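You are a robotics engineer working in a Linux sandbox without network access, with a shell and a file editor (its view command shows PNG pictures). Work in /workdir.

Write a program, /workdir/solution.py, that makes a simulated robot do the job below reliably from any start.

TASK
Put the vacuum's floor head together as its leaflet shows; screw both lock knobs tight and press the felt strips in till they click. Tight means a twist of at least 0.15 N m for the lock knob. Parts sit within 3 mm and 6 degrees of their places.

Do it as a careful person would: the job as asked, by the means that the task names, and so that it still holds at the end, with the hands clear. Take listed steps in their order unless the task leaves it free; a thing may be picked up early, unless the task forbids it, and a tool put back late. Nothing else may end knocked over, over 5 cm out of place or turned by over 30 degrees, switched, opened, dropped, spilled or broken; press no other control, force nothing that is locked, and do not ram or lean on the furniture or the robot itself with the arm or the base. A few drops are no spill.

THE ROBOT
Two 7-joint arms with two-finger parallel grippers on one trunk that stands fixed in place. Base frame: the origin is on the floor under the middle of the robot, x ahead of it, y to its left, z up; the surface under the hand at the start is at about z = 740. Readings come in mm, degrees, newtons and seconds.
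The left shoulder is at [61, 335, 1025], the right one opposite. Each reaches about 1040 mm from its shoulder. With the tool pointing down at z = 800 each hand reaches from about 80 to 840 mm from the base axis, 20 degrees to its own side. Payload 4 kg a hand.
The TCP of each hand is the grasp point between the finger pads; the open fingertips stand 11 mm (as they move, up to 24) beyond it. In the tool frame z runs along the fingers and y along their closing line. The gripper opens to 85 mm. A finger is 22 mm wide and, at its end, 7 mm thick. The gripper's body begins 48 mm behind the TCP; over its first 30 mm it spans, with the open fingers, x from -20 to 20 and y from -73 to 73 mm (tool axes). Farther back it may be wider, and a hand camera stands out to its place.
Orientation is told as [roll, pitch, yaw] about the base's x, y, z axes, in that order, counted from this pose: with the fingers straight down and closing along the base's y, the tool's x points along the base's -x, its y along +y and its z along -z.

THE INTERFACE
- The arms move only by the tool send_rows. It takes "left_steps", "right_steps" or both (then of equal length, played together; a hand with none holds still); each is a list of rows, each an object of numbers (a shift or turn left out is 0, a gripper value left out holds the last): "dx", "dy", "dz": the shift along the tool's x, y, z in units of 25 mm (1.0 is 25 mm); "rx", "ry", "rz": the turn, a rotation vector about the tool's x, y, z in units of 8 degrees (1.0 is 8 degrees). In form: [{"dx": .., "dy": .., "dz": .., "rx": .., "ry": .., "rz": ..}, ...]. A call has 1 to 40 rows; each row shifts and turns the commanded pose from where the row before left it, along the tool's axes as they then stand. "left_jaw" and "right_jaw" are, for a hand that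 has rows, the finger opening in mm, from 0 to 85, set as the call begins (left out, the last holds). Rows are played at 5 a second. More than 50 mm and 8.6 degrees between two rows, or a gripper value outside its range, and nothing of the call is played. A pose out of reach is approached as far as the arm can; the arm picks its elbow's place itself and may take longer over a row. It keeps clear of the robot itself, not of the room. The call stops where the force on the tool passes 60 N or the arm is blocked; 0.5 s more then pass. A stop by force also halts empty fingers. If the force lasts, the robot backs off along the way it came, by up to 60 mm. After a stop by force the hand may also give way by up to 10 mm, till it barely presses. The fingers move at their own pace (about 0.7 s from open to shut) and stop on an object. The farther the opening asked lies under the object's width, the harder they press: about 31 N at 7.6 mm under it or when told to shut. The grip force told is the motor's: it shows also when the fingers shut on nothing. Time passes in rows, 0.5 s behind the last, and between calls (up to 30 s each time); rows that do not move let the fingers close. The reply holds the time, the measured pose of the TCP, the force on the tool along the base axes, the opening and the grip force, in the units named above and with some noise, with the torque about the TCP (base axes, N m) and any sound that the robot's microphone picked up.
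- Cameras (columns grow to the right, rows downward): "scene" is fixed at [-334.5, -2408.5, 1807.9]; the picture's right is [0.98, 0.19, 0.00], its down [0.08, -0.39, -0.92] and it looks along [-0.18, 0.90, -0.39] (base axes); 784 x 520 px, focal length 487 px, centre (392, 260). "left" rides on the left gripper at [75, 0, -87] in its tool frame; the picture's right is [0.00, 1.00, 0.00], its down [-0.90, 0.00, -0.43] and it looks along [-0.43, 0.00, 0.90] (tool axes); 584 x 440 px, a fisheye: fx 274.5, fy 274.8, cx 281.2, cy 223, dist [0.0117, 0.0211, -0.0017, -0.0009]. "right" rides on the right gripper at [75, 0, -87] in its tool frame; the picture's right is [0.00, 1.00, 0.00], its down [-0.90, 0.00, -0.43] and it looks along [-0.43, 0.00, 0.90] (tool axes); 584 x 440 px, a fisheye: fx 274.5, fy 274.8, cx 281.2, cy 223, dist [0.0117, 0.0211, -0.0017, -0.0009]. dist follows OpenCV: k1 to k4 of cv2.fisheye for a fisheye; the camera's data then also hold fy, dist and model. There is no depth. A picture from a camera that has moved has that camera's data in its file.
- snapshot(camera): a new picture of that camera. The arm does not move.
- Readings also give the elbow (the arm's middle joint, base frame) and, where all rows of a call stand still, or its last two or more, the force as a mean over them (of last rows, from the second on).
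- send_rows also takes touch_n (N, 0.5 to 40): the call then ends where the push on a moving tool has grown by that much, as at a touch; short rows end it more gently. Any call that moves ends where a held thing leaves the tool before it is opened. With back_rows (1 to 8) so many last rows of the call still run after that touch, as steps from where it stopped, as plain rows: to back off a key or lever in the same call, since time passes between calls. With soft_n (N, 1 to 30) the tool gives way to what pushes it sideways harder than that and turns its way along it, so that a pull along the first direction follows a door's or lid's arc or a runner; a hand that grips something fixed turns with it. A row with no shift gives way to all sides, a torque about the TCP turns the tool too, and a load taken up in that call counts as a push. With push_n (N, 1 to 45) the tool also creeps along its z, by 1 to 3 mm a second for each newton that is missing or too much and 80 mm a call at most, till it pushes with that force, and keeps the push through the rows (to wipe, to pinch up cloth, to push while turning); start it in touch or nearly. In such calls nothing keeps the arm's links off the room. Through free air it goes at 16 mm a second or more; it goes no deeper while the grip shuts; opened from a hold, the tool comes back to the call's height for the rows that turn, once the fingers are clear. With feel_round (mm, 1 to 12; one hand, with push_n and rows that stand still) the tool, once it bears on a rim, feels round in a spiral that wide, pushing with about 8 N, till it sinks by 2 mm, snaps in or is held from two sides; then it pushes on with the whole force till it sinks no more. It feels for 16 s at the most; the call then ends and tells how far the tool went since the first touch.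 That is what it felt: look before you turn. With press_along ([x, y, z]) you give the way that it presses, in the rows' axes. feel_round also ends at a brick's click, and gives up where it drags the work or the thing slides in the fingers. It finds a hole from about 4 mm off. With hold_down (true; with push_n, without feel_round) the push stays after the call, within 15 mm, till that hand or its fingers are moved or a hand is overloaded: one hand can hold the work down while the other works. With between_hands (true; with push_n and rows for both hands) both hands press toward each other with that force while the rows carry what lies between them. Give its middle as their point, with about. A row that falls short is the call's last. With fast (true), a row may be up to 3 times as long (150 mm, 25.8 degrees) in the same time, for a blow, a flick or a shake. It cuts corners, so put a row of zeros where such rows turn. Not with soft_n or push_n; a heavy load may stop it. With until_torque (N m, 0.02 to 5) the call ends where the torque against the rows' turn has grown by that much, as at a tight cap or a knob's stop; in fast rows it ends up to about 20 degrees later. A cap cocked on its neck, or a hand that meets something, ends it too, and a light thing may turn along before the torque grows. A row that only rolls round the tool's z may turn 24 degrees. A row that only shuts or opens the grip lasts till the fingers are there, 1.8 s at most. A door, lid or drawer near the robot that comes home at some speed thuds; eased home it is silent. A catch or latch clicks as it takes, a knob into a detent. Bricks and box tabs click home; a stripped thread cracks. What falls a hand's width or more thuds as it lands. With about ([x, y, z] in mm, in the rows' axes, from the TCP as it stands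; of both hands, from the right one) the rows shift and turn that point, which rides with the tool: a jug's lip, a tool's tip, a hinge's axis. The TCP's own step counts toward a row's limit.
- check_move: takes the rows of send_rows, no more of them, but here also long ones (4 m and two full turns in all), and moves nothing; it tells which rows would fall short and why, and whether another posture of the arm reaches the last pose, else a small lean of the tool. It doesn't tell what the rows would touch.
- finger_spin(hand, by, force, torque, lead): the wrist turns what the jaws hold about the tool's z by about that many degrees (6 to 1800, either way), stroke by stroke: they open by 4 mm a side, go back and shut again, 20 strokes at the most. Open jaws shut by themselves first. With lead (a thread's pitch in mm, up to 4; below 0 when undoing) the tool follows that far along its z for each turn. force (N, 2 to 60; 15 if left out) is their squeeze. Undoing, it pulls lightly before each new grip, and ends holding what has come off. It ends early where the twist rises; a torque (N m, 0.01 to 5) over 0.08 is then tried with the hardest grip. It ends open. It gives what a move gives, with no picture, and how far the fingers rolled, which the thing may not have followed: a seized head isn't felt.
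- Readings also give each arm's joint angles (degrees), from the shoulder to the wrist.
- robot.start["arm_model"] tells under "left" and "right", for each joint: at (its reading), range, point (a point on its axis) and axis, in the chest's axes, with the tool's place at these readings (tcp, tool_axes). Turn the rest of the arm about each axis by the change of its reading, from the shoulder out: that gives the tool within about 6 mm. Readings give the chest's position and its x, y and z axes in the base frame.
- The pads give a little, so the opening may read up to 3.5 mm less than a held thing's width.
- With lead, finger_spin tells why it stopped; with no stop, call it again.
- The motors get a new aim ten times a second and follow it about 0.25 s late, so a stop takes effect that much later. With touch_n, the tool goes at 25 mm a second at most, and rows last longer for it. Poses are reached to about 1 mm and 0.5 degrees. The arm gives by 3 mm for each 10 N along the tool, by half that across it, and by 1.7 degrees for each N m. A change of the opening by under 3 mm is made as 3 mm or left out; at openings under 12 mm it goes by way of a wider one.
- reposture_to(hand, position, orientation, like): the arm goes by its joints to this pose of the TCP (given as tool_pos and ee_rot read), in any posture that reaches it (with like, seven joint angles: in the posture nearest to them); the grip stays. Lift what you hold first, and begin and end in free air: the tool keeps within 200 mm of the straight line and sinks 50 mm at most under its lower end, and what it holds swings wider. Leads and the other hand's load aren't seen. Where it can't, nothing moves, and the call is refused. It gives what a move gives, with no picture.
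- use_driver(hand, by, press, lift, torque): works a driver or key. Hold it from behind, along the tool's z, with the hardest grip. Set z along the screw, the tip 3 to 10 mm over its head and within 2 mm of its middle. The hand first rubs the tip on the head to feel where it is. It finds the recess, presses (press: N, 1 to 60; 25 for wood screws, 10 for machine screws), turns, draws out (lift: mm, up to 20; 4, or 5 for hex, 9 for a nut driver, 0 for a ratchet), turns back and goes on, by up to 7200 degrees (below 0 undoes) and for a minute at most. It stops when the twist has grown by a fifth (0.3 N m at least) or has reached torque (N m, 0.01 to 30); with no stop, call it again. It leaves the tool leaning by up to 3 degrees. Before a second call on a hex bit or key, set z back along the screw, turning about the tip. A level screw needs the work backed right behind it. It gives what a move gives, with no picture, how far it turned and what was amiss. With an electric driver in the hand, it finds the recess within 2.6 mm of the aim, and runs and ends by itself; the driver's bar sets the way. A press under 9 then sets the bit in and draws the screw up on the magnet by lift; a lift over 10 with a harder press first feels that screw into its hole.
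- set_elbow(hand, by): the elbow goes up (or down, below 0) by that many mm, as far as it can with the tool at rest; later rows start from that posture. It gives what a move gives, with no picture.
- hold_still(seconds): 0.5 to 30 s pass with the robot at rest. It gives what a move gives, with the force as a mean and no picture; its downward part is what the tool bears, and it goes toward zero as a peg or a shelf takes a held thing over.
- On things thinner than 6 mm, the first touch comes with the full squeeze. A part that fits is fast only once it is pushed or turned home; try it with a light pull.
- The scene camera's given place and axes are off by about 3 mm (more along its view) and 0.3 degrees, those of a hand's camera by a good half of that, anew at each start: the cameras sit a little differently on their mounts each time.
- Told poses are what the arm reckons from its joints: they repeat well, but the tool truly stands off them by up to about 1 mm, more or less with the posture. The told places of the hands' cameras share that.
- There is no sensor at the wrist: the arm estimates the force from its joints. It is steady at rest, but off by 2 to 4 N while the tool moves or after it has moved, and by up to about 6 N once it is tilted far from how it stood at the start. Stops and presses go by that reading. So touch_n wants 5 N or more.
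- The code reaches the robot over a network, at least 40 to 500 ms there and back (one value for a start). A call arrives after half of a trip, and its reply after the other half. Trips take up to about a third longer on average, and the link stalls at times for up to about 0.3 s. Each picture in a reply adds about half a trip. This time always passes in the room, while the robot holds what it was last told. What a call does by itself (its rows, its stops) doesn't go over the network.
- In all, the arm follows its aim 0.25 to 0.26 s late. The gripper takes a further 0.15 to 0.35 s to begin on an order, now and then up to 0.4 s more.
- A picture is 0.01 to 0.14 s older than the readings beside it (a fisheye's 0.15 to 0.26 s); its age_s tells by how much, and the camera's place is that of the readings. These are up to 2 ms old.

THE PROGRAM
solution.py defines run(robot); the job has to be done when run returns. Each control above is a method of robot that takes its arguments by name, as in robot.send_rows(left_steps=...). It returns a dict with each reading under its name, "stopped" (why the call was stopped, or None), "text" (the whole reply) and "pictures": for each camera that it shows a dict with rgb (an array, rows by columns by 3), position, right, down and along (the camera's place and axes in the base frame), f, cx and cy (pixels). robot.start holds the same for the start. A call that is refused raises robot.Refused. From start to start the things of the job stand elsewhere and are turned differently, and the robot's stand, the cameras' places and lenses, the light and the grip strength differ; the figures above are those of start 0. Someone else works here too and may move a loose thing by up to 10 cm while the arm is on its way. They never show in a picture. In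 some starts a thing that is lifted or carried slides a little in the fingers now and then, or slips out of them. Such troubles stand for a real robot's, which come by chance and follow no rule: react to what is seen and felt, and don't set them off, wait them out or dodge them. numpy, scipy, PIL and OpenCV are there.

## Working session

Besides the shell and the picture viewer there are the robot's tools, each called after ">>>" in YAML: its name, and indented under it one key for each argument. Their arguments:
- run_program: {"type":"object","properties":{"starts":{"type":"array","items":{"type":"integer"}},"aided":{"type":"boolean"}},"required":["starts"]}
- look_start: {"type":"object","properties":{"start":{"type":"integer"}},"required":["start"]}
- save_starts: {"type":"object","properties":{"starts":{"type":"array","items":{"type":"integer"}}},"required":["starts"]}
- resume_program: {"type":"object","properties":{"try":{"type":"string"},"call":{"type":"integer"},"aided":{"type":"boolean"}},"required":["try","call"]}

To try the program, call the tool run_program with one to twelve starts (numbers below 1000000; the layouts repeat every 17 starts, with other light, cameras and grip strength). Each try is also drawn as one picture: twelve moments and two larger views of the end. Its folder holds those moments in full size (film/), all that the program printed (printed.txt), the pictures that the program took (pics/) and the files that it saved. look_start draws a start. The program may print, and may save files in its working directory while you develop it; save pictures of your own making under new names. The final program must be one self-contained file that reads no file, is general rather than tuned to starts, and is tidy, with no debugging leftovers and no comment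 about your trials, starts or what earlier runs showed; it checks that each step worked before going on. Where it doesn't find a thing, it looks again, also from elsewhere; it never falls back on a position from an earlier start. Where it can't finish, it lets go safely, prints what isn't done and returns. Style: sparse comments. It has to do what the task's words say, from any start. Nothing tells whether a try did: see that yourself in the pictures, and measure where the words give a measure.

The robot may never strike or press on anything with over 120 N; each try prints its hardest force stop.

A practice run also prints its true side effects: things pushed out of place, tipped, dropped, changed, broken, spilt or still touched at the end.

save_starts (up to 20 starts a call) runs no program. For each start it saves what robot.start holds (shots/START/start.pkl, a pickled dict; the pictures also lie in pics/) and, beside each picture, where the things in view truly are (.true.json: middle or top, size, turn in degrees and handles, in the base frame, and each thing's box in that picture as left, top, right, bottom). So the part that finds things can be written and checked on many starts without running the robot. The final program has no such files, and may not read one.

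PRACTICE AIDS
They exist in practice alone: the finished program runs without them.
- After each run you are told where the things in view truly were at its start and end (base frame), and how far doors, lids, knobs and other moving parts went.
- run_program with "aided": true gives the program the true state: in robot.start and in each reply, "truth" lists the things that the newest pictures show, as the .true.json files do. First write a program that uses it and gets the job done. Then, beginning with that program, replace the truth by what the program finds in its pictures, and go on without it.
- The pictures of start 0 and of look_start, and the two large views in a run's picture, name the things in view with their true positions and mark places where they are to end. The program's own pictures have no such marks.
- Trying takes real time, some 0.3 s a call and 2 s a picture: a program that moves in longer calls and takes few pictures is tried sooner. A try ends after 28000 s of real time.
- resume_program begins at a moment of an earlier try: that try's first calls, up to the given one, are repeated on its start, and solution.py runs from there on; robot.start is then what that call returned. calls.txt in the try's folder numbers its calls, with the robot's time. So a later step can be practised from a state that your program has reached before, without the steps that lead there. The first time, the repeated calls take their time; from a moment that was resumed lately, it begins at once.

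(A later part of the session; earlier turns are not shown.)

```bash
cd /workdir/dev; cat src/25_colours.py | cut -c1-220; cat src/30_view.py
```

```text
# Colours as Gaussian mixtures over tints less the board's tint: weight, mean and whitening matrix

COLOURS = {
    'wood': [(0.85, 0.00, -0.01, -0.06, 37.4, 11.8, 22.8, 0.6, -1.8, 3.4),
             (0.12, 0.03, -0.07, -0.45, 30.1, 11.3, 10.4, 0.9, -2.3, 2.1),
             (0.028, 0.08, -0.07, -1.10, 20.8, 1.0, 12.4, -0.1, -0.5, 2.5)],
    'green': [(0.74, -0.42, 0.12, -0.36, 22.0, -4.0, 30.5, -1.1, -1.4, 4.0),
              (0.26, -0.47, 0.10, -0.70, 14.5, -9.4, 19.3, -1.0, -2.1, 2.4)],
    'mat': [(1, -0.20, 0.31, -1.05, 32.1, 4.0, 30.8, -0.6, 0.6, 3.1)],
    'grey': [(0.72, -0.16, 0.29, -0.32, 33.6, 12.6, 24.8, 0.5, -1.0, 3.0),
             (0.28, -0.03, 0.13, -0.71, 20.6, 6.9, 4.9, -0.4, -0.8, 2.7)],
    'purple': [(0.71, 0.28, 1.02, -0.60, 24.4, -13.9, 4.8, -0.4, 1.9, 2.3),
               (0.29, 0.32, 1.08, -1.17, 14.3, -5.7, 4.4, -1.3, 0.8, 2.0)],
    'teal': [(0.61, -1.01, 0.27, -0.84, 3.1, 1.0, 29.8, -0.7, -0.3, 1.5),
             (0.39, -0.79, 0.14, -0.89, 4.5, 15.5, 13.3, -1.1, -1.4, 2.8)],
    'steel': [(0.64, -0.15, 0.28, -0.11, 38.2, 13.2, 30.5, 0.2, -0.2, 2.5),
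              (0.36, 0.00, 0.00, -0.58, 23.2, 8.0, 8.1, 0.3, -0.9, 3.1)],
    'black': [(0.77, -0.06, 0.21, -1.60, 19.2, 10.7, 8.9, 0.2, -0.4, 2.1),
              (0.23, 0.18, 0.00, -1.42, 7.1, 0.5, 5.6, 0.3, 0.1, 1.7)],
    'brass': [(1, 0.14, -0.92, -0.32, 15.2, 2.4, 2.1, 1.9, -0.7, 2.8)],
    'white': [(0.85, -0.12, 0.21, 0.00, 33.3, 15.4, 23.7, 0.3, -2.1, 2.7),
              (0.15, -0.03, 0.10, -0.77, 19.0, 8.3, 15.6, -0.4, 0.4, 2.0)],
    'orange': [(0.56, 0.47, -0.66, -0.13, 19.7, 5.1, 4.5, 2.5, -1.1, 3.2),
               (0.44, 0.26, -0.27, -0.58, 10.0, 7.9, 4.4, 0.2, -1.0, 2.8)],
    'yellow': [(0.74, 0.04, -1.09, 0.05, 31.6, 2.1, 3.6, 2.1, -1.3, 4.0),
               (0.26, 0.09, -0.55, -0.47, 22.2, 2.1, 2.2, 2.0, -0.5, 3.2)],
    'blue': [(0.83, -0.63, 0.80, -0.02, 11.3, 20.2, 11.0, 0.0, 1.4, 3.9),
             (0.17, -0.27, 0.61, -0.89, 14.3, 10.0, 4.7, 1.3, 0.0, 2.4)],
    'red': [(0.88, 1.00, 0.23, -0.15, 4.7, 4.2, 21.8, 1.4, 0.1, 3.5),
            (0.12, 0.44, 0.17, -0.94, 4.3, 2.5, 8.2, 0.1, -0.7, 1.6)],
    'brush': [(0.62, -0.11, 0.27, -1.21, 26.9, 1.6, 27.7, 0.3, 0.6, 1.6),
              (0.22, 0.66, 0.23, -0.68, 3.9, 13.2, 21.8, -0.9, 1.0, 2.0),
              (0.16, -0.01, 0.20, -1.70, 9.6, 2.9, 11.1, -0.7, -0.6, 2.9)],
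    'dark': [(0.4, -0.11, 0.27, -1.15, 22.0, 1.6, 20.0, 0.3, 0.6, 2.2),
             (0.3, -0.06, 0.21, -1.60, 19.2, 10.7, 8.9, 0.2, -0.4, 2.1),
             (0.3, -0.12, 0.27, -0.50, 22.0, 6.0, 18.0, 0.3, -0.6, 2.5)],
    'bright': [(0.5, -0.15, 0.28, -0.11, 38.2, 13.2, 30.5, 0.2, -0.2, 2.5),
               (0.5, -0.12, 0.21, 0.00, 33.3, 15.4, 23.7, 0.3, -2.1, 2.7)],
}
BLENDS = {'brush', 'dark', 'bright'}
ALIKE = [('white', 'steel', 'grey', 'mat', 'dark', 'brush'), ('white', 'steel', 'grey', 'bright'), ('brass', 'yellow'),
         ('brass', 'orange'), ('black', 'mat', 'dark', 'brush'), ('brush', 'red')]


# Pictures

SHADES = np.float32((np.arange(256) / 128 + 0.03) ** 0.65 * 160)


def tints(rgb):
    """Per pixel: red over green, blue over green and brightness, as logarithms."""
    v = np.log(cv2.GaussianBlur(rgb.astype(np.float32), (0, 0), 0.7) + 6)
    return np.dstack([v[..., 0] - v[..., 1], v[..., 2] - v[..., 1], v.max(2)])


def wood_tint(rgb):
    """The board's tint in a picture: it tells the camera's colour cast and exposure."""
    v = tints(rgb)[::3, ::3].reshape(-1, 3)
    v = v[v[:, 2] > 4.3]
    tint = np.array([0.19, -0.33, 5.1])
    for reach in (0.14, 0.1, 0.07, 0.07):
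        near = v[norm(v[:, :2] - tint[:2], axis=1) < reach]
        if len(near) > 100:
            tint = np.median(near, axis=0)
    return tint


def likelihood(v, mixture):
    total = np.float32(1e-5)
    for weight, *values in mixture:
        whiten = np.zeros((3, 3), np.float32)
        whiten[np.tril_indices(3)] = values[3:]
        w = cv2.transform(v, np.c_[whiten.T, -whiten.T @ values[:3]])
        total = total + weight * np.prod(np.diag(whiten)) * np.exp(cv2.transform(w * w, np.full((1, 3), -0.5)))
    return total


def lookup(image, uv):
    uv = uv.astype(np.float32)
    return cv2.remap(image, uv[..., 0], uv[..., 1], cv2.INTER_LINEAR, borderMode=cv2.BORDER_REPLICATE)


def camera_pose(picture):
    axes = np.stack([picture['right'], picture['down'], picture['along']], 1)
    return frame(Rotation.from_matrix(axes).as_matrix(), picture['position'])


class View:
    """A hand camera's picture, with the poses of camera and tool."""

    def __init__(self, picture, told, tool, gap, mount, wood):
        self.rgb, self.told, self.tool, self.gap, self.wood = picture['rgb'], told, tool, gap, wood
        self.set_mount(mount)
        self.focal = np.float32([picture['f'], picture['fy']])
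        self.centre = np.float32([picture['cx'], picture['cy']]) - 0.5
        self.dist = np.float32(picture['dist'])
        self.open = self._unobstructed()
        self._odds = {}

    @property
    def shades(self):
        return cv2.LUT(self.rgb, SHADES)

    def set_mount(self, mount):
        self.pose = self.told @ mount
        self.eye = self.pose[:3, 3]

    def _stretch(self, theta):
        t, k = theta * theta, self.dist
        return 1 + t * (k[0] + t * (k[1] + t * (k[2] + t * k[3])))

    def project(self, points):
        p = np.float32(np.asarray(points) - self.eye) @ np.float32(self.pose[:3, :3])
        r = np.hypot(p[..., 0], p[..., 1]) + 1e-9
        theta = np.minimum(np.arctan2(r, p[..., 2]), 1.5)
        return self.centre + self.focal * p[..., :2] * (theta * self._stretch(theta) / r)[..., None]

    def rays(self, uv):
        q = (np.asarray(uv) - self.centre) / self.focal
        r = norm(q, axis=-1, keepdims=True) + 1e-9
        theta = r
        for _ in range(5):
            theta = r / self._stretch(theta)
        return np.concatenate([q / r * np.sin(theta), np.cos(theta)], -1) @ self.pose[:3, :3].T

    @cached_property
    def coarse_rays(self):
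        """The rays of every second pixel, in the camera's axes."""
        uv = np.dstack(np.meshgrid(*(np.arange(0, n, 2) for n in self.open.shape[::-1])))
        return np.float32(self.rays(uv) @ self.pose[:3, :3])

    def at_height(self, uv, z):
        rays = self.rays(uv)
        return self.eye + rays * (z - self.eye[2]) / np.minimum(rays[..., 2:], -0.05)

    def _unobstructed(self):
        mask = np.zeros(self.rgb.shape[:2], np.uint8)
        cv2.circle(mask, tuple(int(c) for c in self.centre), 288, 1, -1)
        mask[:4], mask[-4:], mask[:, :4], mask[:, -4:] = 0, 0, 0, 0
        hand = gripper(round(self.gap))
        corners = np.array(list(itertools.product((-1, 0, 1), repeat=3)))
        for middle, half in zip(hand.middles[3:], hand.halves[3:]):
            uv = self.project(apply(self.tool, middle + corners * (half + 0.4)))
            cv2.fillConvexPoly(mask, cv2.convexHull(np.round(uv).astype(np.int32)), 0)
        mask[int(self.project(apply(self.tool, (0, 0, -42)))[1]):] = 0
        return mask

    def pixels(self, uv):
        height, width = self.open.shape
        return (np.clip(uv[..., 1] + 0.5, 0, height - 1).astype(int),
                np.clip(uv[..., 0] + 0.5, 0, width - 1).astype(int))

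    def shows(self, points):
        return self.open[self.pixels(self.project(points))] > 0

    def hidden(self, points, bodies):
        out = np.zeros(len(points), bool)
        for shape, pose in bodies:
            back = inv(pose)
            eye, local = apply(back, self.eye), apply(back, points)
            near = norm(np.cross(unit(local - eye), shape.middle - eye), axis=1) < shape.radius
            if near.any():
                out[near] |= shape.hides(eye, local[near])
        return out

    def edges(self, body, others=()):
        """The body's visible edge points: place, pixel, normal in the picture and px per mm across the edge."""
        points, ways = body.shape.edges(apply(inv(body.pose), self.eye))
        points, ways = apply(body.pose, points), ways @ body.pose[:3, :3].T
        across = np.cross(unit(points - self.eye), ways)
        keep = (norm(across, axis=1) > 0.2) & self.shows(points) & ~self.hidden(points, others)
        points, ways, across = points[keep], ways[keep], across[keep]
        uv = self.project(points)
        normals = unit(self.project(points + 0.1 * ways) - uv)[:, ::-1] * (1, -1)
        gain = ((self.project(points + 0.1 * unit(across)) - uv) * normals).sum(1) * 10
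        return points, uv, normals, unit(across) * gain[:, None], norm(across, axis=1)

    def edge_offsets(self, uv, normals, spread):
        """Distance to the likeliest edge in the picture along each normal, and how clear that edge is."""
        reach = max(2.0, 2.5 * spread)
        steps = np.arange(-reach - 1, reach + 1.01, 0.5)
        line = uv[:, None] + steps[:, None] * normals[:, None]
        beside = normals[:, None, ::-1] * (1.5, -1.5)
        profile = sum(np.split(lookup(self.shades, np.vstack([line - beside, line, line + beside])), 3)) / 3
        slope = norm(profile[:, 2:] - profile[:, :-2], axis=2)
        inner, steps = slope[:, 1:-1], steps[2:-2]
        peaks = (inner >= slope[:, 2:]) & (inner > slope[:, :-2])
        merit = peaks * np.minimum(inner, 25) * np.exp(-0.5 * (steps / spread / 1.5) ** 2)
        rows, best = np.arange(len(uv)), merit.argmax(1)
        a, b, c = (slope[rows, best + k] for k in range(3))
        clear = (merit.max(1) > 0) * np.clip((b - 3) / 10, 0, 1)
        return np.where(clear > 0, steps[best] + 0.25 * (a - c) / np.minimum(a - 2 * b + c, -1e-6), 0), clear

    @cached_property
    def grain(self):
        """Per pixel, the edges nearby as a complex number: their clearness, at twice their angle."""
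        smooth = cv2.GaussianBlur(self.shades, (0, 0), 0.8)
        way = cv2.Sobel(smooth, -1, 0, 1, scale=1 / 8) - 1j * cv2.Sobel(smooth, -1, 1, 0, scale=1 / 8)
        way = (way * way).sum(2).astype(np.complex64)
        size = np.sqrt(np.abs(way)) + 1e-3
        way *= np.clip((size - 1) / 4, 0, 1) / size / cv2.dilate(size, np.ones((3, 3))) * self.open
        return cv2.GaussianBlur(way.real, (0, 0), 1) + 1j * cv2.GaussianBlur(way.imag, (0, 0), 1)

    def odds(self, name):
        """Per pixel, from -1 to 1: is it this colour rather than another?"""
        if not self._odds:
            v = (tints(self.rgb) - self.wood).astype(np.float32)
            fits = {colour: likelihood(v, mixture) for colour, mixture in COLOURS.items()}
            for colour, own in fits.items():
                alike = {c for group in ALIKE if colour in group for c in group} | {colour}
                rival = np.max([f for c, f in fits.items() if c not in alike | BLENDS], axis=0)
                self._odds[colour] = (np.tanh(np.log(own / (rival + 0.01)) / 3) * self.open * 127).astype(np.int8)
        return self._odds[name] / np.float32(127)


def edge_terms(view, body, others, spread):
    """What a picture says about a body: points, px per mm, misses in px, weights and the share borne out."""
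    points, uv, normals, gain, length = view.edges(body, others)
    if len(points) < 4:
        return points, gain, length * 0, length * 0, np.zeros(2)
    offsets, clear = view.edge_offsets(uv, normals, spread)
    weights = length * clear / (1 + (offsets / spread / 0.7) ** 2) * min(0.7, 150 / len(points)) / spread ** 2
    return points, gain, offsets, weights, np.array([length @ (clear * np.exp(-0.8 * offsets ** 2)), length.sum()])


def levers(points, gain, about):
    """Pixels per mm and per degree of a motion in the frame `about`."""
    axes = about[:3, :3]
    return np.c_[gain @ axes, np.cross(points - about[:3, 3], gain) @ axes * np.pi / 180]


def fit(body, views, others=(), slack=(5, 5, 5, 10, 10, 10), spreads=(3, 2, 1.4, 1, 0.8), about=None, start=None):
    """Moves the body until its edges lie on the pictures' edges.

    slack says how far it may be from the given pose, in the frame `about`. Returns the pose and the share of
    its edges that the pictures bear out.
    """
    shape, given = body
    about = given @ shift(*shape.middle) if about is None else about
    prior = 1 / np.square(slack, dtype=float)
    v = np.zeros(6) if start is None else untwist(inv(about) @ start @ inv(given) @ about)
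    pose, borne = about @ twist(v) @ inv(about) @ given, np.ones(2)
    for spread in spreads:
        matrix, vector, borne = np.diag(prior), -prior * v, np.array([0, 1e-6])
        for view in views:
            points, gain, offsets, weights, share = edge_terms(view, Body(shape, pose), others, spread)
            rows = levers(points, gain, about @ shift(*v[:3]))
            matrix += rows.T @ (rows * weights[:, None])
            vector += rows.T @ (weights * offsets)
            borne += share
        step = np.linalg.solve(matrix, vector)
        v = np.r_[v[:3] + step[:3], untwist(turn(step[3:], 1) @ turn(v[3:], 1))[3:]]
        pose = about @ twist(v) @ inv(about) @ given
    return pose, borne[0] / borne[1]


def calibrate(views, shell, height_slack=5):
    """Finds the shell's pose together with how the camera truly sits on the hand."""
    slack = np.r_[20, 20, height_slack, 0.15, 0.15, 10, 2, 2, 2, 0.2, 0.2, 0.2,
                  np.tile(np.repeat([0.25, 0.05], 3), len(views))]
    prior, v = 1 / slack ** 2, np.zeros(len(slack))
    for spread in (5, 4, 4, 3, 3, 2.5, 2.5, 2, 2, 1.5, 1.5, 1.2, 1, 0.8, 0.8):
        matrix, vector, borne = np.diag(prior), -prior * v, np.array([0, 1e-6])
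        pose = shell @ twist(v[:6])
        for k, view in enumerate(views):
            own = slice(12 + 6 * k, 18 + 6 * k)
            view.set_mount(twist(v[6:12] + v[own]))
            points, gain, offsets, weights, share = edge_terms(view, Body(SHELL, pose), (), spread)
            rows = np.zeros((len(points), len(v)))
            rows[:, :6] = levers(points, gain, pose)
            rows[:, 6:12] = rows[:, own] = -levers(points, gain, view.pose)
            matrix += rows.T @ (rows * weights[:, None])
            vector += rows.T @ (weights * offsets)
            borne += share
        v += np.linalg.solve(matrix, vector)
    return shell @ twist(v[:6]), twist(v[6:12]), borne[0] / borne[1]
```

```bash
cd /workdir/dev; cat src/40_find.py
```

```text
# Finding things

EDGE_WORTH = 12
FACES = np.vstack([np.eye(3), 1e-4 - np.eye(3)])


def twists(vs):
    poses = np.tile(np.eye(4), (len(vs), 1, 1))
    poses[:, :3, :3], poses[:, :3, 3] = Rotation.from_rotvec(vs[:, 3:], degrees=True).as_matrix(), vs[:, :3]
    return poses


class Evidence:
    """The colour maps of a shape round a place, with what other bodies hide there blanked out."""

    def __init__(self, shape, place, views, others, board=None, reach=15):
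        self.shape, self.others, self.views, self.maps = shape, others, [], []
        self.names, self.index = np.unique(shape.skin_sample[3], return_inverse=True)
        for view in views:
            uv = np.dstack(np.meshgrid(*(np.arange(0, n, 2) for n in view.open.shape[::-1])))
            sight = place - view.eye
            rays = view.coarse_rays @ view.pose[:3, :3].T
            near = (rays @ unit(sight) > np.cos(np.arctan((shape.radius + reach) / norm(sight))))
            near &= view.open[::2, ::2] > 0
            if near.sum() < 20:
                continue
            near[near] = ~view.hidden(view.at_height(uv[near], place[2]), others)
            if board is not None:
                near[near] = apply(inv(board), view.at_height(uv[near], board[2, 3] + TABLE.hi[2]))[:, 0] > TABLE.lo[0]
            near = cv2.erode(cv2.resize(near.astype(np.uint8), view.open.shape[::-1]), np.ones((2, 2)))
            self.views.append(view)
            self.maps.append(np.array([view.odds(name) * near for name in self.names], np.float16))

    def match(self, poses):
        """For each pose: a score from colours and edges, the share of right colours, and the area in view."""
        if len(poses) > 200:
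            return in_chunks(self.match, poses, 200)
        points, normals, areas, _, seen = self.shape.skin_sample
        creases, ways, lengths = self.shape.edge_sample
        world = np.float32(apply(poses, np.vstack([points, creases, creases + ways])))
        colour, edges, whole = np.zeros(len(poses)), np.zeros(len(poses)), np.full(len(poses), 1e-6)
        for view, maps in zip(self.views, self.maps):
            eye = np.einsum('nij,ni->nj', poses[:, :3, :3], view.eye - poses[:, :3, 3])
            side = ((eye - self.shape.middle) @ DIRECTIONS.T).argmax(1)
            sight = np.float32(eye[:, None] - points)
            weight = np.maximum((sight * normals).sum(2), 0) / norm(sight, axis=2) ** 3 * areas * seen[side]
            weight *= view.focal[0] ** 2
            on_skin, on_edge, ahead = np.split(view.project(world), [len(points), len(points) + len(creases)], 1)
            values = np.float32(maps[(self.index, *view.pixels(on_skin))])
            colour += (weight * values).sum(1)
            whole += (weight * (values != 0)).sum(1)
            way = (ahead - on_edge) @ np.array([1, -1j], np.complex64)
            along = (view.grain[view.pixels(on_edge)] * way * way).real / (np.abs(way) + 1e-6)
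            edges += ((along - 0.25 * np.abs(way)) * lengths[side]).sum(1)
        return colour + EDGE_WORTH * edges, colour / whole, whole

    def middle(self, place):
        """Where the rays through the middle of the colour patch meet."""
        guess = place
        for _ in range(4):
            matrix = np.diag([1e-3, 1e-3, 0.15])
            vector = matrix @ guess
            for view, maps in zip(self.views, self.maps):
                rows, columns = np.nonzero(maps[list(self.names).index(self.shape.solids[0].colour)] > 0.3)
                rays = view.rays(np.c_[columns, rows])
                rays = rays[norm(np.cross(rays, place - view.eye), axis=1) < self.shape.radius]
                if len(rays) > 10:
                    across = np.eye(3) - np.outer(*[unit(rays.mean(0))] * 2)
                    matrix, vector = matrix + across, vector + across @ view.eye
            place = np.linalg.solve(matrix, vector)
        return place

    def sift(self, pose, slack, about=None, rounds=7):
        """Improves the pose by drawing poses round it and keeping the best."""
        about = shift(*apply(pose, self.shape.middle)) if about is None else about
        rng, mean, root = np.random.default_rng(0), np.zeros(6), np.diag(np.array(slack, float))
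        for _ in range(rounds):
            vs = mean + rng.standard_normal((70, 6)) @ root.T
            score, _, whole = self.match(about @ twists(vs) @ inv(about) @ pose)
            best = vs[np.argsort(0.002 * whole.mean() * ((vs / slack) ** 2).sum(1) - score)[:12]]
            root = np.linalg.cholesky(0.7 * (best - mean).T @ (best - mean) / 12 + 0.15 * root @ root.T)
            mean = best.mean(0)
        return about @ twist(mean) @ inv(about) @ pose


Finding = namedtuple('Finding', 'pose colour edges score')


def finding(evidence, pose, slack, about=None):
    """Refines a pose by colours, then by edges."""
    about = shift(*apply(pose, evidence.shape.middle)) if about is None else about
    pose, support = fit(Body(evidence.shape, pose), evidence.views, evidence.others, slack, (2, 1.4, 1, 0.8, 0.8),
                        about, evidence.sift(pose, slack, about))
    (score,), (colour,), _ = evidence.match(pose[None])
    return Finding(pose, colour, support, score)


def distinct(shape, poses, scores, count):
    """The best few poses that are unlike each other."""
    chosen = []
    for k in np.argsort(-scores):
        if all(np.hypot(*apart(shape, poses[k], other) * (4, 1)) > 28 for other in chosen):
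            chosen.append(poses[k])
            if len(chosen) == count:
                break
    return chosen


def small_findings(shape, place, views, others, board, floor):
    """Poses of a small thing near the place, flat on each of its sides or tilted any way."""
    middle = Evidence(shape, place, views, others, board).middle(place)
    evidence, found = Evidence(shape, middle, views, others, board), []
    for ups, flat, count in [([up], True, 3) for up in FACES] + [(DIRECTIONS[:30], False, 8), (DIRECTIONS[30::2], False, 6)]:
        poses = np.array([shift(*centre) @ turn(Z, yaw) @ swing(up, Z) @ shift(*-shape.middle)
                          for up in ups for yaw in range(0, 360, 15) for centre in (middle, place)[:1 + flat]])
        if flat:
            poses[:, 2, 3] += floor(place) - apply(poses, shape.skin)[:, :, 2].min(1)
        slack = (4, 4, 0.6, 0.3, 0.3, 10) if flat else (4, 4, 4, 12, 12, 12)
        found += [finding(evidence, pose, slack) for pose in distinct(shape, poses, evidence.match(poses)[0], count)]
    return evidence, found


def large_findings(shape, place, views, others, board, floor):
    """Poses of a large thing that lies roughly level, with its middle up to a hand's width from the place."""
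    evidence = Evidence(shape, np.r_[place[:2], board[2, 3] + 30], views, others, board, reach=120)
    turns = np.array([turn(Z, yaw) @ shift(*-shape.middle) for yaw in range(0, 360, 12)])
    poses = np.concatenate([shift(place[0] + x, place[1] + y, board[2, 3] + z) @ turns for x, y, z in itertools.product(
        range(-108, 109, 24), range(-108, 109, 24), (15, 45))])
    rough = [evidence.sift(pose, (14, 14, 12, 7, 7, 6), rounds=10)
             for pose in distinct(shape, poses, evidence.match(poses)[0], 6)]
    if shape is BRUSH:
        rough += [pose @ shift(y=6) @ turn(Z, 180) @ shift(y=-6) for pose in rough]
    return evidence, [finding(evidence, pose, (4, 4, 4, 2.5, 2.5, 2)) for pose in rough]


def search(shape, place, views, others, board, floor):
    """The best pose of a thing that lies near the place. floor gives the height under points."""
    evidence, found = (large_findings if shape.large else small_findings)(shape, place, views, others, board, floor)
    most = max(max(f.score for f in found), 1)
    supports = others + [Body(BOARD, board), Body(TABLE, board)]

    def merit(f):
        skin = apply(f.pose, (BRISTLES if shape is BRUSH else shape).skin_sample[0])
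        afloat = abs(min(support.distance(apply(inv(pose), skin)).min() for support, pose in supports))
        return (0.7 * f.score / most + 1.2 * f.edges + 0.04 * (abs(f.pose[2, :3]).max() > 0.9995)
                + 0.08 * (upright(shape, f.pose)[2, 2] > 0.55) - 0.02 * min(max(afloat - 2, 0), 8))

    return refine(evidence, max(found, key=merit).pose)


def top_side(pose):
    """The axis of a pose that points most upward."""
    return max(FACES, key=lambda way: pose[2, :3] @ way)


def refine(evidence, pose):
    """Fits a thing anew near a known pose; what is nearly level is taken to lie level."""
    shape = evidence.shape
    pose = upright(shape, pose)
    up = pose[:3, :3] @ top_side(pose)
    if angle(up, Z) < (1.5 if shape.large else 7):
        middle = shift(*apply(pose, shape.middle))
        found = finding(evidence, middle @ swing(up, Z) @ inv(middle) @ pose, (2, 2, 0.5, 0.2, 0.2, 4))
    else:
        found = finding(evidence, pose, (2, 2, 2, *[2 if shape.large else 5] * 3))
    return found._replace(pose=upright(shape, found.pose))


def best_views(place, views, count):
    """Near views of a place, from different sides."""
    views, chosen = [v for v in views if v.shows(place + 12 * np.vstack([np.eye(3), -np.eye(3)])).all()], []
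    while views and len(chosen) < count:
        chosen.append(min(views, key=lambda v: norm(v.eye - place) * (1 + angle(v.eye - place, Z) ** 2 / 6000) * (
            1 + sum(max(0, 1 - angle(v.eye - place, c.eye - place) / 25) for c in chosen))))
        views.remove(chosen[-1])
    return chosen


def twins(shape):
    """The turns that leave a shape looking the same, besides spinning a round one."""
    half_turns = {MOTOR: [Y], BLOCK: [Z], FELT: [Z], KNOB: [X], IDLER: [Z], ROLLER: [Z], WHEEL: [Z]}.get(shape, [])
    return [np.eye(4)] + [shift(*shape.middle) @ turn(axis, 180) @ shift(*-shape.middle) for axis in half_turns]


SPIN_AXIS = {KNOB: Z, IDLER: Y, ROLLER: Y, WHEEL: Y, BRUSH: Y}


def nearest_twin(shape, pose, other):
    """The pose that looks the same and is turned least from the other one."""
    poses = [pose @ twin for twin in twins(shape)]
    if shape in SPIN_AXIS:
        axis = SPIN_AXIS[shape]
        poses = [frame((swing(other[:3, :3] @ axis, p[:3, :3] @ axis) @ other)[:3, :3], p[:3, 3]) for p in poses]
    return max(poses, key=lambda p: np.trace(p[:3, :3].T @ other[:3, :3]))


def upright(shape, pose):
    pose = max((pose @ twin for twin in twins(shape)), key=lambda p: p[2, 2] + 1e-3 * p[1, 1])
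    if SPIN_AXIS.get(shape) is Y:
        pose = nearest_twin(shape, pose, turn(Z, heading(pose[:3, 1]) - 90))
    return pose


def apart(shape, a, b):
    """Distance and angle between two poses of a shape."""
    a = nearest_twin(shape, a, b)
    return np.array([norm(apply(a, shape.middle) - apply(b, shape.middle)), norm(untwist(inv(a) @ b)[3:])])


def spots(shape, views, others, grids, count):
    """The places on level grids, one over another, where the pictures agree most on a patch of the shape's colours."""
    points = grids.reshape(-1, 3)
    total, seen = np.zeros(len(points)), 0.7
    for view in views:
        open_ = view.shows(points) & (norm(points - view.eye, axis=1) < 430)
        open_[open_] = ~view.hidden(points[open_], others)
        odds = view.odds('bright' if shape in (MOTOR, BLOCK) else shape.solids[0].colour)
        total = total + open_ * (odds[view.pixels(view.project(points))] + 1) / 2
        seen = seen + open_
    cell = norm((grids[0, 0, 1] - grids[0, 0, 0])[:2])
    patches = np.array([cv2.GaussianBlur(share, (0, 0), 5 / cell) - cv2.GaussianBlur(share, (0, 0), shape.radius / cell)
                        for share in np.float32(total / seen).reshape(grids.shape[:3])])
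    patch, layer = patches.max(0), patches.argmax(0)
    peaks = np.argwhere((patch == cv2.dilate(patch, np.ones((7, 7)))) & (patch > 0.06))
    return [grids[layer[i, j], i, j] for i, j in sorted(peaks, key=lambda p: -patch[tuple(p)])[:count]]
```

```bash
cd /workdir/dev; cat src/50_arm.py src/60_grips.py
```

```text
# The arms

STILL = {'dx': 0.0}
KNOB_PITCH = 1.0
STICTION = np.repeat([0.7, 0.15], 3)
MOST_LAG = np.array([2, 2, 1.5, 0.7, 0.7, 0.7])
ELBOW_UP = [-50, 10, 0, 105, 0, 65, 0]


def close_to(a, b, mm=10, degrees=2.5):
    miss = untwist(inv(a) @ b)
    return norm(miss[:3]) < mm and norm(miss[3:]) < degrees


def between(a, b, step):
    """Poses along the straight line from a to b."""
    offset, rotation = b[:3, 3] - a[:3, 3], untwist(b @ inv(a))[3:]
    n = int(np.ceil(max(norm(offset) / step, norm(rotation) / 8, 1e-3)))
    return [shift(*offset * k / n) @ turned(a, turn(rotation, k / n)) for k in range(1, n + 1)]


class Arm:
    def __init__(self, robot, side):
        self.robot, self.side = robot, side
        self.out = 1 if side == 'left' else -1
        self.home = tool_pose((280, self.out * 600, 1030), self.out * 230)
        start = robot.start
        model = start['arm_model'][side]
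        joints = np.array(model['point']) @ np.array(start['chest axes']) + start['chest position']
        self.shoulder = joints[1]
        self.upper, self.fore = norm(joints[3] - joints[1]), norm(joints[5] - joints[3])
        self.hand = norm(np.subtract(model['tcp'], model['point'][5]))
        self.mount, self.offset, self.clicked = np.eye(4), np.zeros(3), False
        self.wood = wood_tint(start['pictures'][side]['rgb'])
        self.read(start)
        self.aim, self.lag = self.pose, np.zeros(6)
        self.camera = inv(self.pose) @ camera_pose(start['pictures'][side])
        self.first_view = self.view(start)

    def read(self, reply):
        roll, pitch, yaw = reply[self.side + '_ee_rot']
        position = reply[self.side + '_tool_pos'] + self.offset
        self.pose = shift(*position) @ turn(Z, yaw) @ turn(Y, pitch) @ turn(X, roll) @ DOWN
        self.gap = reply[self.side + '_finger_gap']
        self.squeeze = reply[self.side + '_finger_force']
        self.joints = np.array(reply[self.side + '_joint angles'], float)
        self.clicked |= re.search('heard:.*(snap|click)', reply['text']) is not None
        return reply

    def wrist(self, tools):
        """Stretch of the arm (1 is straight), bend and roll of the wrist, with the elbow up."""
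        line = tools[..., :3, 3] - self.hand * tools[..., :3, 2] - self.shoulder
        length = norm(line, axis=-1, keepdims=True).clip(150, self.upper + self.fore - 0.01)
        way = unit(line)
        up = unit(Z - way * way[..., 2:])
        along = (self.upper ** 2 - self.fore ** 2 + length ** 2) / (2 * length)
        rise = np.sqrt(np.maximum(self.upper ** 2 - along ** 2, 0))
        elbow = along * way + rise * unit(up + 0.2 * self.out * np.cross(up, way))
        forearm = np.einsum('...i,...ij->...j', unit(line - elbow), tools[..., :3, :3])
        return norm(line, axis=-1) / (self.upper + self.fore), angle(forearm, Z), -heading(forearm.T)

    def strain(self, tools):
        """Grows toward the limits of the arm; below 1 the pose is within them."""
        stretch, bend, roll = self.wrist(tools)
        wrist = tools[..., :3, 3] - self.hand * tools[..., :3, 2]
        own = np.array([tools[..., :3, 3], wrist, 0.8 * wrist + 0.2 * self.shoulder])[..., None, :2]
        other = np.linspace(self.shoulder, self.home[:3, 3], 4)[:, :2] * (1, -1)
        ahead, room = own[:2, ..., 0, 0].min(0), norm(own - other, axis=-1).min((0, -1))
        return np.max([(stretch - 0.89) / 0.1, (0.52 - stretch) / 0.15, (bend - 92) / 18, (35 - bend) / 22,
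                       (abs(roll) - 125) / 38, (270 - ahead) / 130, (400 - room) / 160], axis=0).clip(0)

    def eased(self, tool):
        """The pose, leaning toward the shoulder as much as it takes to reach it."""
        axis = unit(np.cross(tool[:3, 3] - self.shoulder, Z))
        for lean in range(0, 40, 3):
            leaning = turned(tool, turn(axis, lean))
            if self.wrist(leaning)[0] < 0.985:
                break
        return leaning

    def rows(self, poses):
        steps = [untwist(inv(a) @ b) / (25, 25, 25, 8, 8, 8) for a, b in zip([self.aim] + poses, poses)]
        return [dict(zip(('dx', 'dy', 'dz', 'rx', 'ry', 'rz'), map(float, step))) for step in steps]

    def send(self, rows, jaw=None, **options):
        if jaw is not None:
            options[self.side + '_jaw'] = float(np.clip(jaw, 0, 85))
        try:
            return self.read(self.robot.send_rows(**{self.side + '_steps': rows}, **options))
        except self.robot.Refused as refusal:
            raise Trouble(f'a move was refused: {refusal}') from None

    def play(self, poses, jaw=None, **options):
        """Runs through the poses, a row each. Returns why it stopped early, if it did."""
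        for first in range(0, len(poses), 40):
            start, some = self.aim, poses[first:first + 40]
            stopped = self.send(self.rows(some), jaw, **options)['stopped']
            self.aim = some[-1]
            way, rotation = (self.aim - start)[:3, 3], untwist(self.aim @ inv(start))[3:]
            if stopped:
                share = way @ (self.pose - start)[:3, 3] / (way @ way + 1e-6)
                self.aim = shift(*way * share) @ turned(start, turn(rotation, np.clip(share, 0, 1)))
            if not close_to(self.aim, self.pose, 5 + norm(way) / 100) or 'measured one' in (stopped or ''):
                self.aim, stopped = self.pose, stopped or 'it fell short'
            if stopped:
                return stopped
        return None

    def move(self, goal, step=20, jaw=None, **options):
        return self.play(between(self.aim, goal, step), jaw, **options)

    def route(self, a, b, step, wound):
        """Poses from a to b, rolling the way round that the last joint allows; wound is about its angle at a."""
        (yaw_a, lean_a), (yaw_b, lean_b) = yaw_and_lean(a), yaw_and_lean(b)
        roll = self.wrist(a)[2]
        roll += 360 * round((wound - roll) / 360)

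        def poses(by):
            n = int(np.ceil(max(norm(b[:3, 3] - a[:3, 3]) / step, np.hypot(by, norm(lean_b - lean_a)) / 7.5, 1)))
            return [tool_pose(a[:3, 3] + (b - a)[:3, 3] * t, yaw_a + by * t, lean_a + (lean_b - lean_a) * t)
                    for t in np.arange(1, n + 1) / n]

        def final_roll(path):
            return abs(np.unwrap([roll] + [self.wrist(p)[2] for p in path], period=360)[-1])

        return min((poses(wrap(yaw_b - yaw_a) + k) for k in (0, -360, 360)), key=final_roll)

    def legs(self, stops, step=35):
        """The way through (pose, height) stops: each time up to that height, across and down. Height 0: straight."""
        legs, here, wound = [], self.aim, self.out * self.joints[6]
        for goal, height in stops:
            if height and not close_to(here, shift(z=(here - goal)[2, 3]) @ goal, 4):
                over = [self.eased(shift(z=max(0, height - p[2, 3])) @ p) for p in (here, goal)]
                legs += [between(here, over[0], 25), self.route(*over, step, wound)]
                here, wound = over[1], self.wrist(goal)[2]
            legs.append(between(here, goal, 20))
            here = goal
        return legs

    def in_reach(self, stops):
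        legs = self.legs(stops)
        every = 1 + sum(map(len, legs)) // (40 - len(legs))
        rows = self.rows([pose for leg in legs for pose in leg[(len(leg) - 1) % every::every]])
        try:
            return 'fall short' not in self.robot.check_move(**{self.side + '_steps': rows})['text']
        except self.robot.Refused:
            return True

    def can_follow(self, stops):
        """Can the arm go through the stops? If not from here, an empty hand tries from its usual posture."""
        if self.in_reach(stops):
            return True
        if close_to(self.aim, self.home) or (self.squeeze > 5 and self.gap > 3):
            return False
        self.park()
        return self.in_reach(stops)

    def follow(self, goal, height, jaw=None, step=35):
        stopped = self.play(sum(self.legs([(goal, height)], step), []) + [goal], jaw)
        # Rows add up in the robot, so what is missed beyond stiction is drift in the reckoned aim.
        miss = untwist(inv(self.aim) @ self.pose)
        self.aim, self.lag = self.aim @ twist(miss - miss.clip(-STICTION, STICTION)), np.zeros(6)
        return stopped

    def travel(self, goal, height, jaw=None, step=35):
        if not self.can_follow([(goal, height)]):
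            raise OutOfReach(f'the {self.side} hand cannot get there')
        stopped = self.follow(goal, height, jaw, step)
        if stopped == 'it fell short' and close_to(self.aim, goal, 15, 10):
            stopped = self.move(goal)
        if stopped:
            raise Trouble(f'the {self.side} hand did not get there: {stopped}')

    def park(self):
        """Takes the hand up and out to its side, and the arm into its usual posture."""
        for _ in range(3):
            if not close_to(self.aim, self.home):
                self.follow(self.home, 930)
        if close_to(self.aim, self.home) and self.joints[5] > 0 and abs(self.joints[2]) < 70:
            return
        if self.pose[2, 3] < 930:
            raise Trouble(f'the {self.side} hand does not come clear')
        try:
            self.read(self.robot.reposture_to(hand=self.side, position=(self.home[:3, 3] - self.offset).tolist(),
                                              orientation=[0, 0, float(yaw_of(self.home @ DOWN))], like=ELBOW_UP))
        except self.robot.Refused as refusal:
            raise Trouble(f'the {self.side} arm cannot change its posture: {refusal}') from None
        self.aim = self.pose

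    def close_in(self, poses, step=8, **options):
        """Goes through the poses one by one, making up at each for the miss at the last."""
        for pose in poses:
            stopped = self.move(pose @ twist(self.lag), step, **options)
            if stopped:
                return stopped
            self.lag = np.clip(self.lag + 0.7 * untwist(inv(self.pose) @ pose), -MOST_LAG, MOST_LAG)
        return None

    def jaws(self, opening):
        self.send([STILL] * 5, opening)

    def holds(self, width, askew=False):
        return -3.5 < self.gap - width < (9 if askew else 2) and self.squeeze > 5

    def spin(self, degrees, torque):
        try:
            reply = self.read(self.robot.finger_spin(hand=self.side, by=degrees, torque=torque,
                                                     lead=KNOB_PITCH if degrees > 0 else -KNOB_PITCH))
        except self.robot.Refused as refusal:
            raise Trouble(f'the wrist cannot turn here: {refusal}') from None
        self.aim = self.pose
        return reply['fingers rolled'], reply['stopped'] or ''

    def view(self, reply):
        picture = reply['pictures'][self.side]
        told = shift(*self.offset) @ camera_pose(picture)
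        return View(picture, told, told @ inv(self.camera), self.gap, self.mount, self.wood)

    def look(self):
        self.read(self.robot.hold_still(seconds=1.0))
        return self.view(self.robot.snapshot(camera=self.side))

    def viewpoint(self, target, roll, distance, slant=20, lean=(0, 0)):
        """A pose from which the camera sees the target, with about this roll of the wrist."""
        spot = self.camera[:3, 3] + distance * np.array([-np.sin(np.radians(slant)), 0, np.cos(np.radians(slant))])
        outward = target - self.shoulder
        tool = tool_pose(target, heading(outward) + 180 - roll) @ turn(X, lean[0]) @ turn(Y, lean[1])
        axis = unit(np.cross(outward, Z))
        poses = [turned(tool, turn(axis, extra)) @ shift(*-spot) for extra in (0, 5, -5, 10, -10, 16, -16, 22, 28, 35)]
        return next((p for p in poses if self.strain(p) < 0.9), min(poses, key=self.strain))


# Grips

Grip = namedtuple('Grip', 'axis width point depth cost feel', defaults=[0])
GRIPS = {
    THROAT: [Grip(Y, 37.8, (10, 0, 22), 5, 0), Grip(Z, 34.8, (12, 0, 17.4), 5, 0.5),
             Grip(X, 47.8, (0, 0, 17.4), 5, 2)],
    MOTOR: [Grip(X, 25.4, (0, 0, 11), 3, 0), Grip(Z, 19.6, (0, 0, 10), 4, 0.5), Grip(Y, 54.8, (0, -7.8, 10), 4, 2)],
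    BLOCK: [Grip(X, 22, (0, y, 31), 3.5, 0) for y in (-2.5, -0.5, 0.5, 2.5)] + [
        Grip(X, 22, (0, 0, 21), 3, 0.2), Grip(Y, 12, (0, 0, 21), 5, 0.2), Grip(Z, 34.9, (0, 0, 17.5), 3, 1)],
    IDLER: [Grip(Y, 5.8, (-6, 0, 0), -4.8, 0, 1.2), Grip(X, 23.5, (0, 0, 0), 3, 0.5)],
    BRUSH: [Grip(X, 34, (0, 0, 0), 7, 0)],
    WHEEL: [Grip(Y, 13.8, (0, 0, 0), -8, 0), Grip(X, 47.6, (0, 0, 0), 4, 0.5)],
    ROLLER: [Grip(Y, 19.8, (0, 0, 0), -4.5, 0, 1.6), Grip(X, 19.6, (0, 0, 0), 4, 0.5)],
    PLATE: [Grip(X, 7.6, (17, 0, 9), 4, 0)],
    KNOB: [Grip(X, 25.4, (0, 0, 6.5), 4, 0), Grip(Z, 11.6, (0, 0, 5.9), 3, 1)],
    FELT: [Grip(X, 11.7, (0, 0, 6), 3, 0), Grip(Y, 59.7, (0, 0, 4.7), 3, 0.5), Grip(Z, 9.5, (0, 0, 4.7), 3, 0.5)],
}
LEANS = [0, 5, -5, 10, -10, 16, -16, 23, -23] + list(range(30, 331, 15))
Hold = namedtuple('Hold', 'tool width cost feel square')
Plan = namedtuple('Plan', 'arm hold opening pick target cost')


@lru_cache(maxsize=None)
def holds(shape):
    """The ways to hold a shape by two of its faces, as poses of the tool in its frame."""
    found = []
    for grip, lean, short in itertools.product(GRIPS[shape], LEANS, (0, 1.5, 3, 4.5, 6, 8, 10)):
        if (lean and grip.axis is SPIN_AXIS.get(shape)) or (short > 6 and lean < 30):
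            continue
        along, tip = apply(turn(grip.axis, lean), X if grip.axis is Z else -Z), tip_depth(grip.width)
        tool = frame(np.c_[np.cross(grip.axis, along), grip.axis, along], grip.point + (grip.depth - short - tip) * along)
        skin = apply(inv(tool), shape.skin)
        pressed = ((abs(skin[:, 0]) < 11) & (skin[:, 2] < tip) & (abs(shape.normals @ grip.axis) > 0.85)
                   & (abs(abs(skin[:, 1]) - grip.width / 2) < (5 if shape is BRUSH else 1.5)))
        area = min(shape.areas[pressed & (side * skin[:, 1] > 0)].sum() for side in (-1, 1))
        if area > 25 and gripper(round(grip.width + 3)).distance(apply(inv(tool), shape.surface)).min() > 0.8:
            cost = grip.cost + 0.12 * short + 20 / area
            found += [Hold(tool @ turn(Z, flip), grip.width, cost, grip.feel, True) for flip in (0, 180)]
    return found


def pinches(arms, body, others):
    """The best ways to pinch a thing as it lies, whatever side or corner the fingers meet."""
    shape, pose = body
    surface, middle, options = (BRISTLES if shape is BRUSH else shape).surface, apply(pose, shape.middle), []
    leans = [Z * 0] + [apply(turn(Z, way), lean * X) for lean in (10, 22, 36) for way in range(0, 360, 45)]
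    for yaw, lean in itertools.product(range(0, 180, 10), leans):
        tool = tool_pose(middle, yaw, lean)
        strain = min(arm.strain(tool @ turn(Z, flip)) for arm in arms for flip in (0, 180))
        if strain > 0.95:
            continue
        points = apply(inv(tool) @ pose, surface)
        for aside, depth in itertools.product((0, 4, -4, 8, -8, 13, -13), (4, 1, -2, -5, -9)):
            beyond = np.maximum(abs(points[:, 0] - aside) - 11, points[:, 2] - depth)
            between_pads = points[beyond < 0]
            if len(between_pads) < 10:
                continue
            y = between_pads[:, 1]
            a, b = between_pads[y < y.min() + 1].mean(0), between_pads[y > y.max() - 1].mean(0)
            width, askew = np.ptp(y), angle(b - a, Y)
            taper = np.ptp(points[beyond < 2.5, 1]) - width
            if 4 < width < 70 and askew < 35 and taper < 2.5:
                cost = askew / 20 + taper + norm((a + b)[::2]) / 20 + (4 - depth + abs(aside)) / 10
                options.append((cost + norm(lean) / 15 + 1.5 * strain ** 2, cost, width,
                                tool @ shift(aside, y.min() + width / 2, depth - tip_depth(width))))
    free = ((cost, width, tool) for _, cost, width, tool in sorted(options, key=lambda option: option[0])
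            if clearance(tool, width + 3.5, others) > 0.6)
    return [Hold(inv(pose) @ tool @ turn(Z, flip), width, cost, 0, False)
            for cost, width, tool in itertools.islice(free, 60) for flip in (0, 180)]


def variants(shape, pose):
    """The poses in which a shape looks the same as in this one, and a small cost for each."""
    spins = range(0, 360, 15) if shape in SPIN_AXIS else [0]
    options = [(pose @ twin @ turn(SPIN_AXIS.get(shape, Z), spin), (k > 0) + (spin > 0))
               for k, twin in enumerate(twins(shape)) for spin in spins]
    return np.array([p for p, _ in options]), np.array([c for _, c in options]) * (0.6 if SPIN_AXIS.get(shape) is Y else 0)


def tilt(tools):
    return angle(tools[..., :3, 2], -Z)


def clearance(tool, gap, bodies):
    """How near the hand comes to any of the bodies, in mm, up to 10."""
    hand, least = gripper(round(gap)), 10
    for shape, pose in bodies:
        relative = inv(tool) @ pose
        if least > 0 and hand.distance(apply(relative, [shape.middle]))[0] < shape.radius + least:
            points = apply(relative, shape.surface)
            points = points[((points > hand.lo - least) & (points < hand.hi + least)).all(1)]
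            least = min(least, shape.distance(apply(inv(relative), hand.corners)).min(),
                        hand.distance(points).min(initial=10))
    return least


def crowding(room):
    return np.inf if room < 0.6 else 1.5 / room


def best_opening(tool, hold, body, others):
    """The cost and the width of the opening with which the fingers best come down round a thing."""
    best = np.inf, 0
    for extra in (6,) if hold.feel else (3.5, 6, 10, 16, 24):
        opening = min(hold.width + extra, 85)
        room = clearance(tool, opening, others)
        if room < 0.6:
            break
        best = min(best, (crowding(min(room, clearance(tool, opening, [body]) + 1)) + 0.4 * (extra < 6), opening))
    return best


def best_plan(arm_costs, body, ways, targets, target_costs, others, shunned, steepest, skews=(0,)):
    """The best of the ways to hold a thing, to take it and set it down at one of the targets; or None.

    shunned lists arms, poses of their tools and what it costs to come near these again; an infinite cost holds
    for any roll of the tool.
    """
    sources, source_costs = variants(body.shape, body.pose)

    def ranked(arm, tools, costs):
        strain, steep = arm.strain(tools), tilt(tools)
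        costs = np.where((strain < 1) & (steep < steepest), costs + 1.5 * strain ** 2 + steep / 25 + (steep / 40) ** 2, np.inf)
        for who, pose, cost in shunned:
            alike = (tools[:, :3, :3] * pose[:3, :3]).sum(1) > 0.96
            near = (who is arm) & (norm((tools - pose)[:, :3, 3], axis=1) < 50)
            costs[near & alike[:, 2] & (alike[:, 0] | np.isinf(cost))] += cost
        return [(costs[k], tools[k], k) for k in np.argsort(costs)[:5] if np.isfinite(costs[k])]

    options = []
    for hold in ways:
        tip = shift(z=tip_depth(hold.width) - 5)
        picks = np.concatenate([sources @ hold.tool @ tip @ turn(X, skew) @ inv(tip) for skew in skews])
        pick_costs = np.concatenate([source_costs + (skew / 12) ** 2 for skew in skews])
        if not hold.square:
            picks, pick_costs = picks[:1], pick_costs[:1]
        if tilt(picks).min() < steepest and tilt(targets @ hold.tool).min() < steepest:
            for arm, arm_cost in arm_costs.items():
                ends = ranked(arm, picks, pick_costs + arm_cost), ranked(arm, targets @ hold.tool, target_costs)
                if all(ends):
                    options.append((hold.cost + ends[0][0][0] + ends[1][0][0], arm, hold, *ends))
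    best, least, openings = None, np.inf, {}

    def pick_option(hold, cost, tool, k):
        if (id(hold), k) not in openings:
            openings[id(hold), k] = best_opening(tool, hold, body, others)
        return cost + openings[id(hold), k][0], openings[id(hold), k][1], tool

    for bound, arm, hold, picks, places in sorted(options, key=lambda option: option[0]):
        if bound + 0.6 > least:
            break
        pick_cost, opening, pick = min((pick_option(hold, *pick) for pick in picks), key=lambda option: option[0])
        if hold.cost + pick_cost + places[0][0] < least:
            place_cost, k = min((cost + crowding(clearance(tool, hold.width + 4, others)), k) for cost, tool, k in places)
            if hold.cost + pick_cost + place_cost < least:
                least = hold.cost + pick_cost + place_cost
                best = Plan(arm, hold, opening, pick, targets[k], least)
    return best
```

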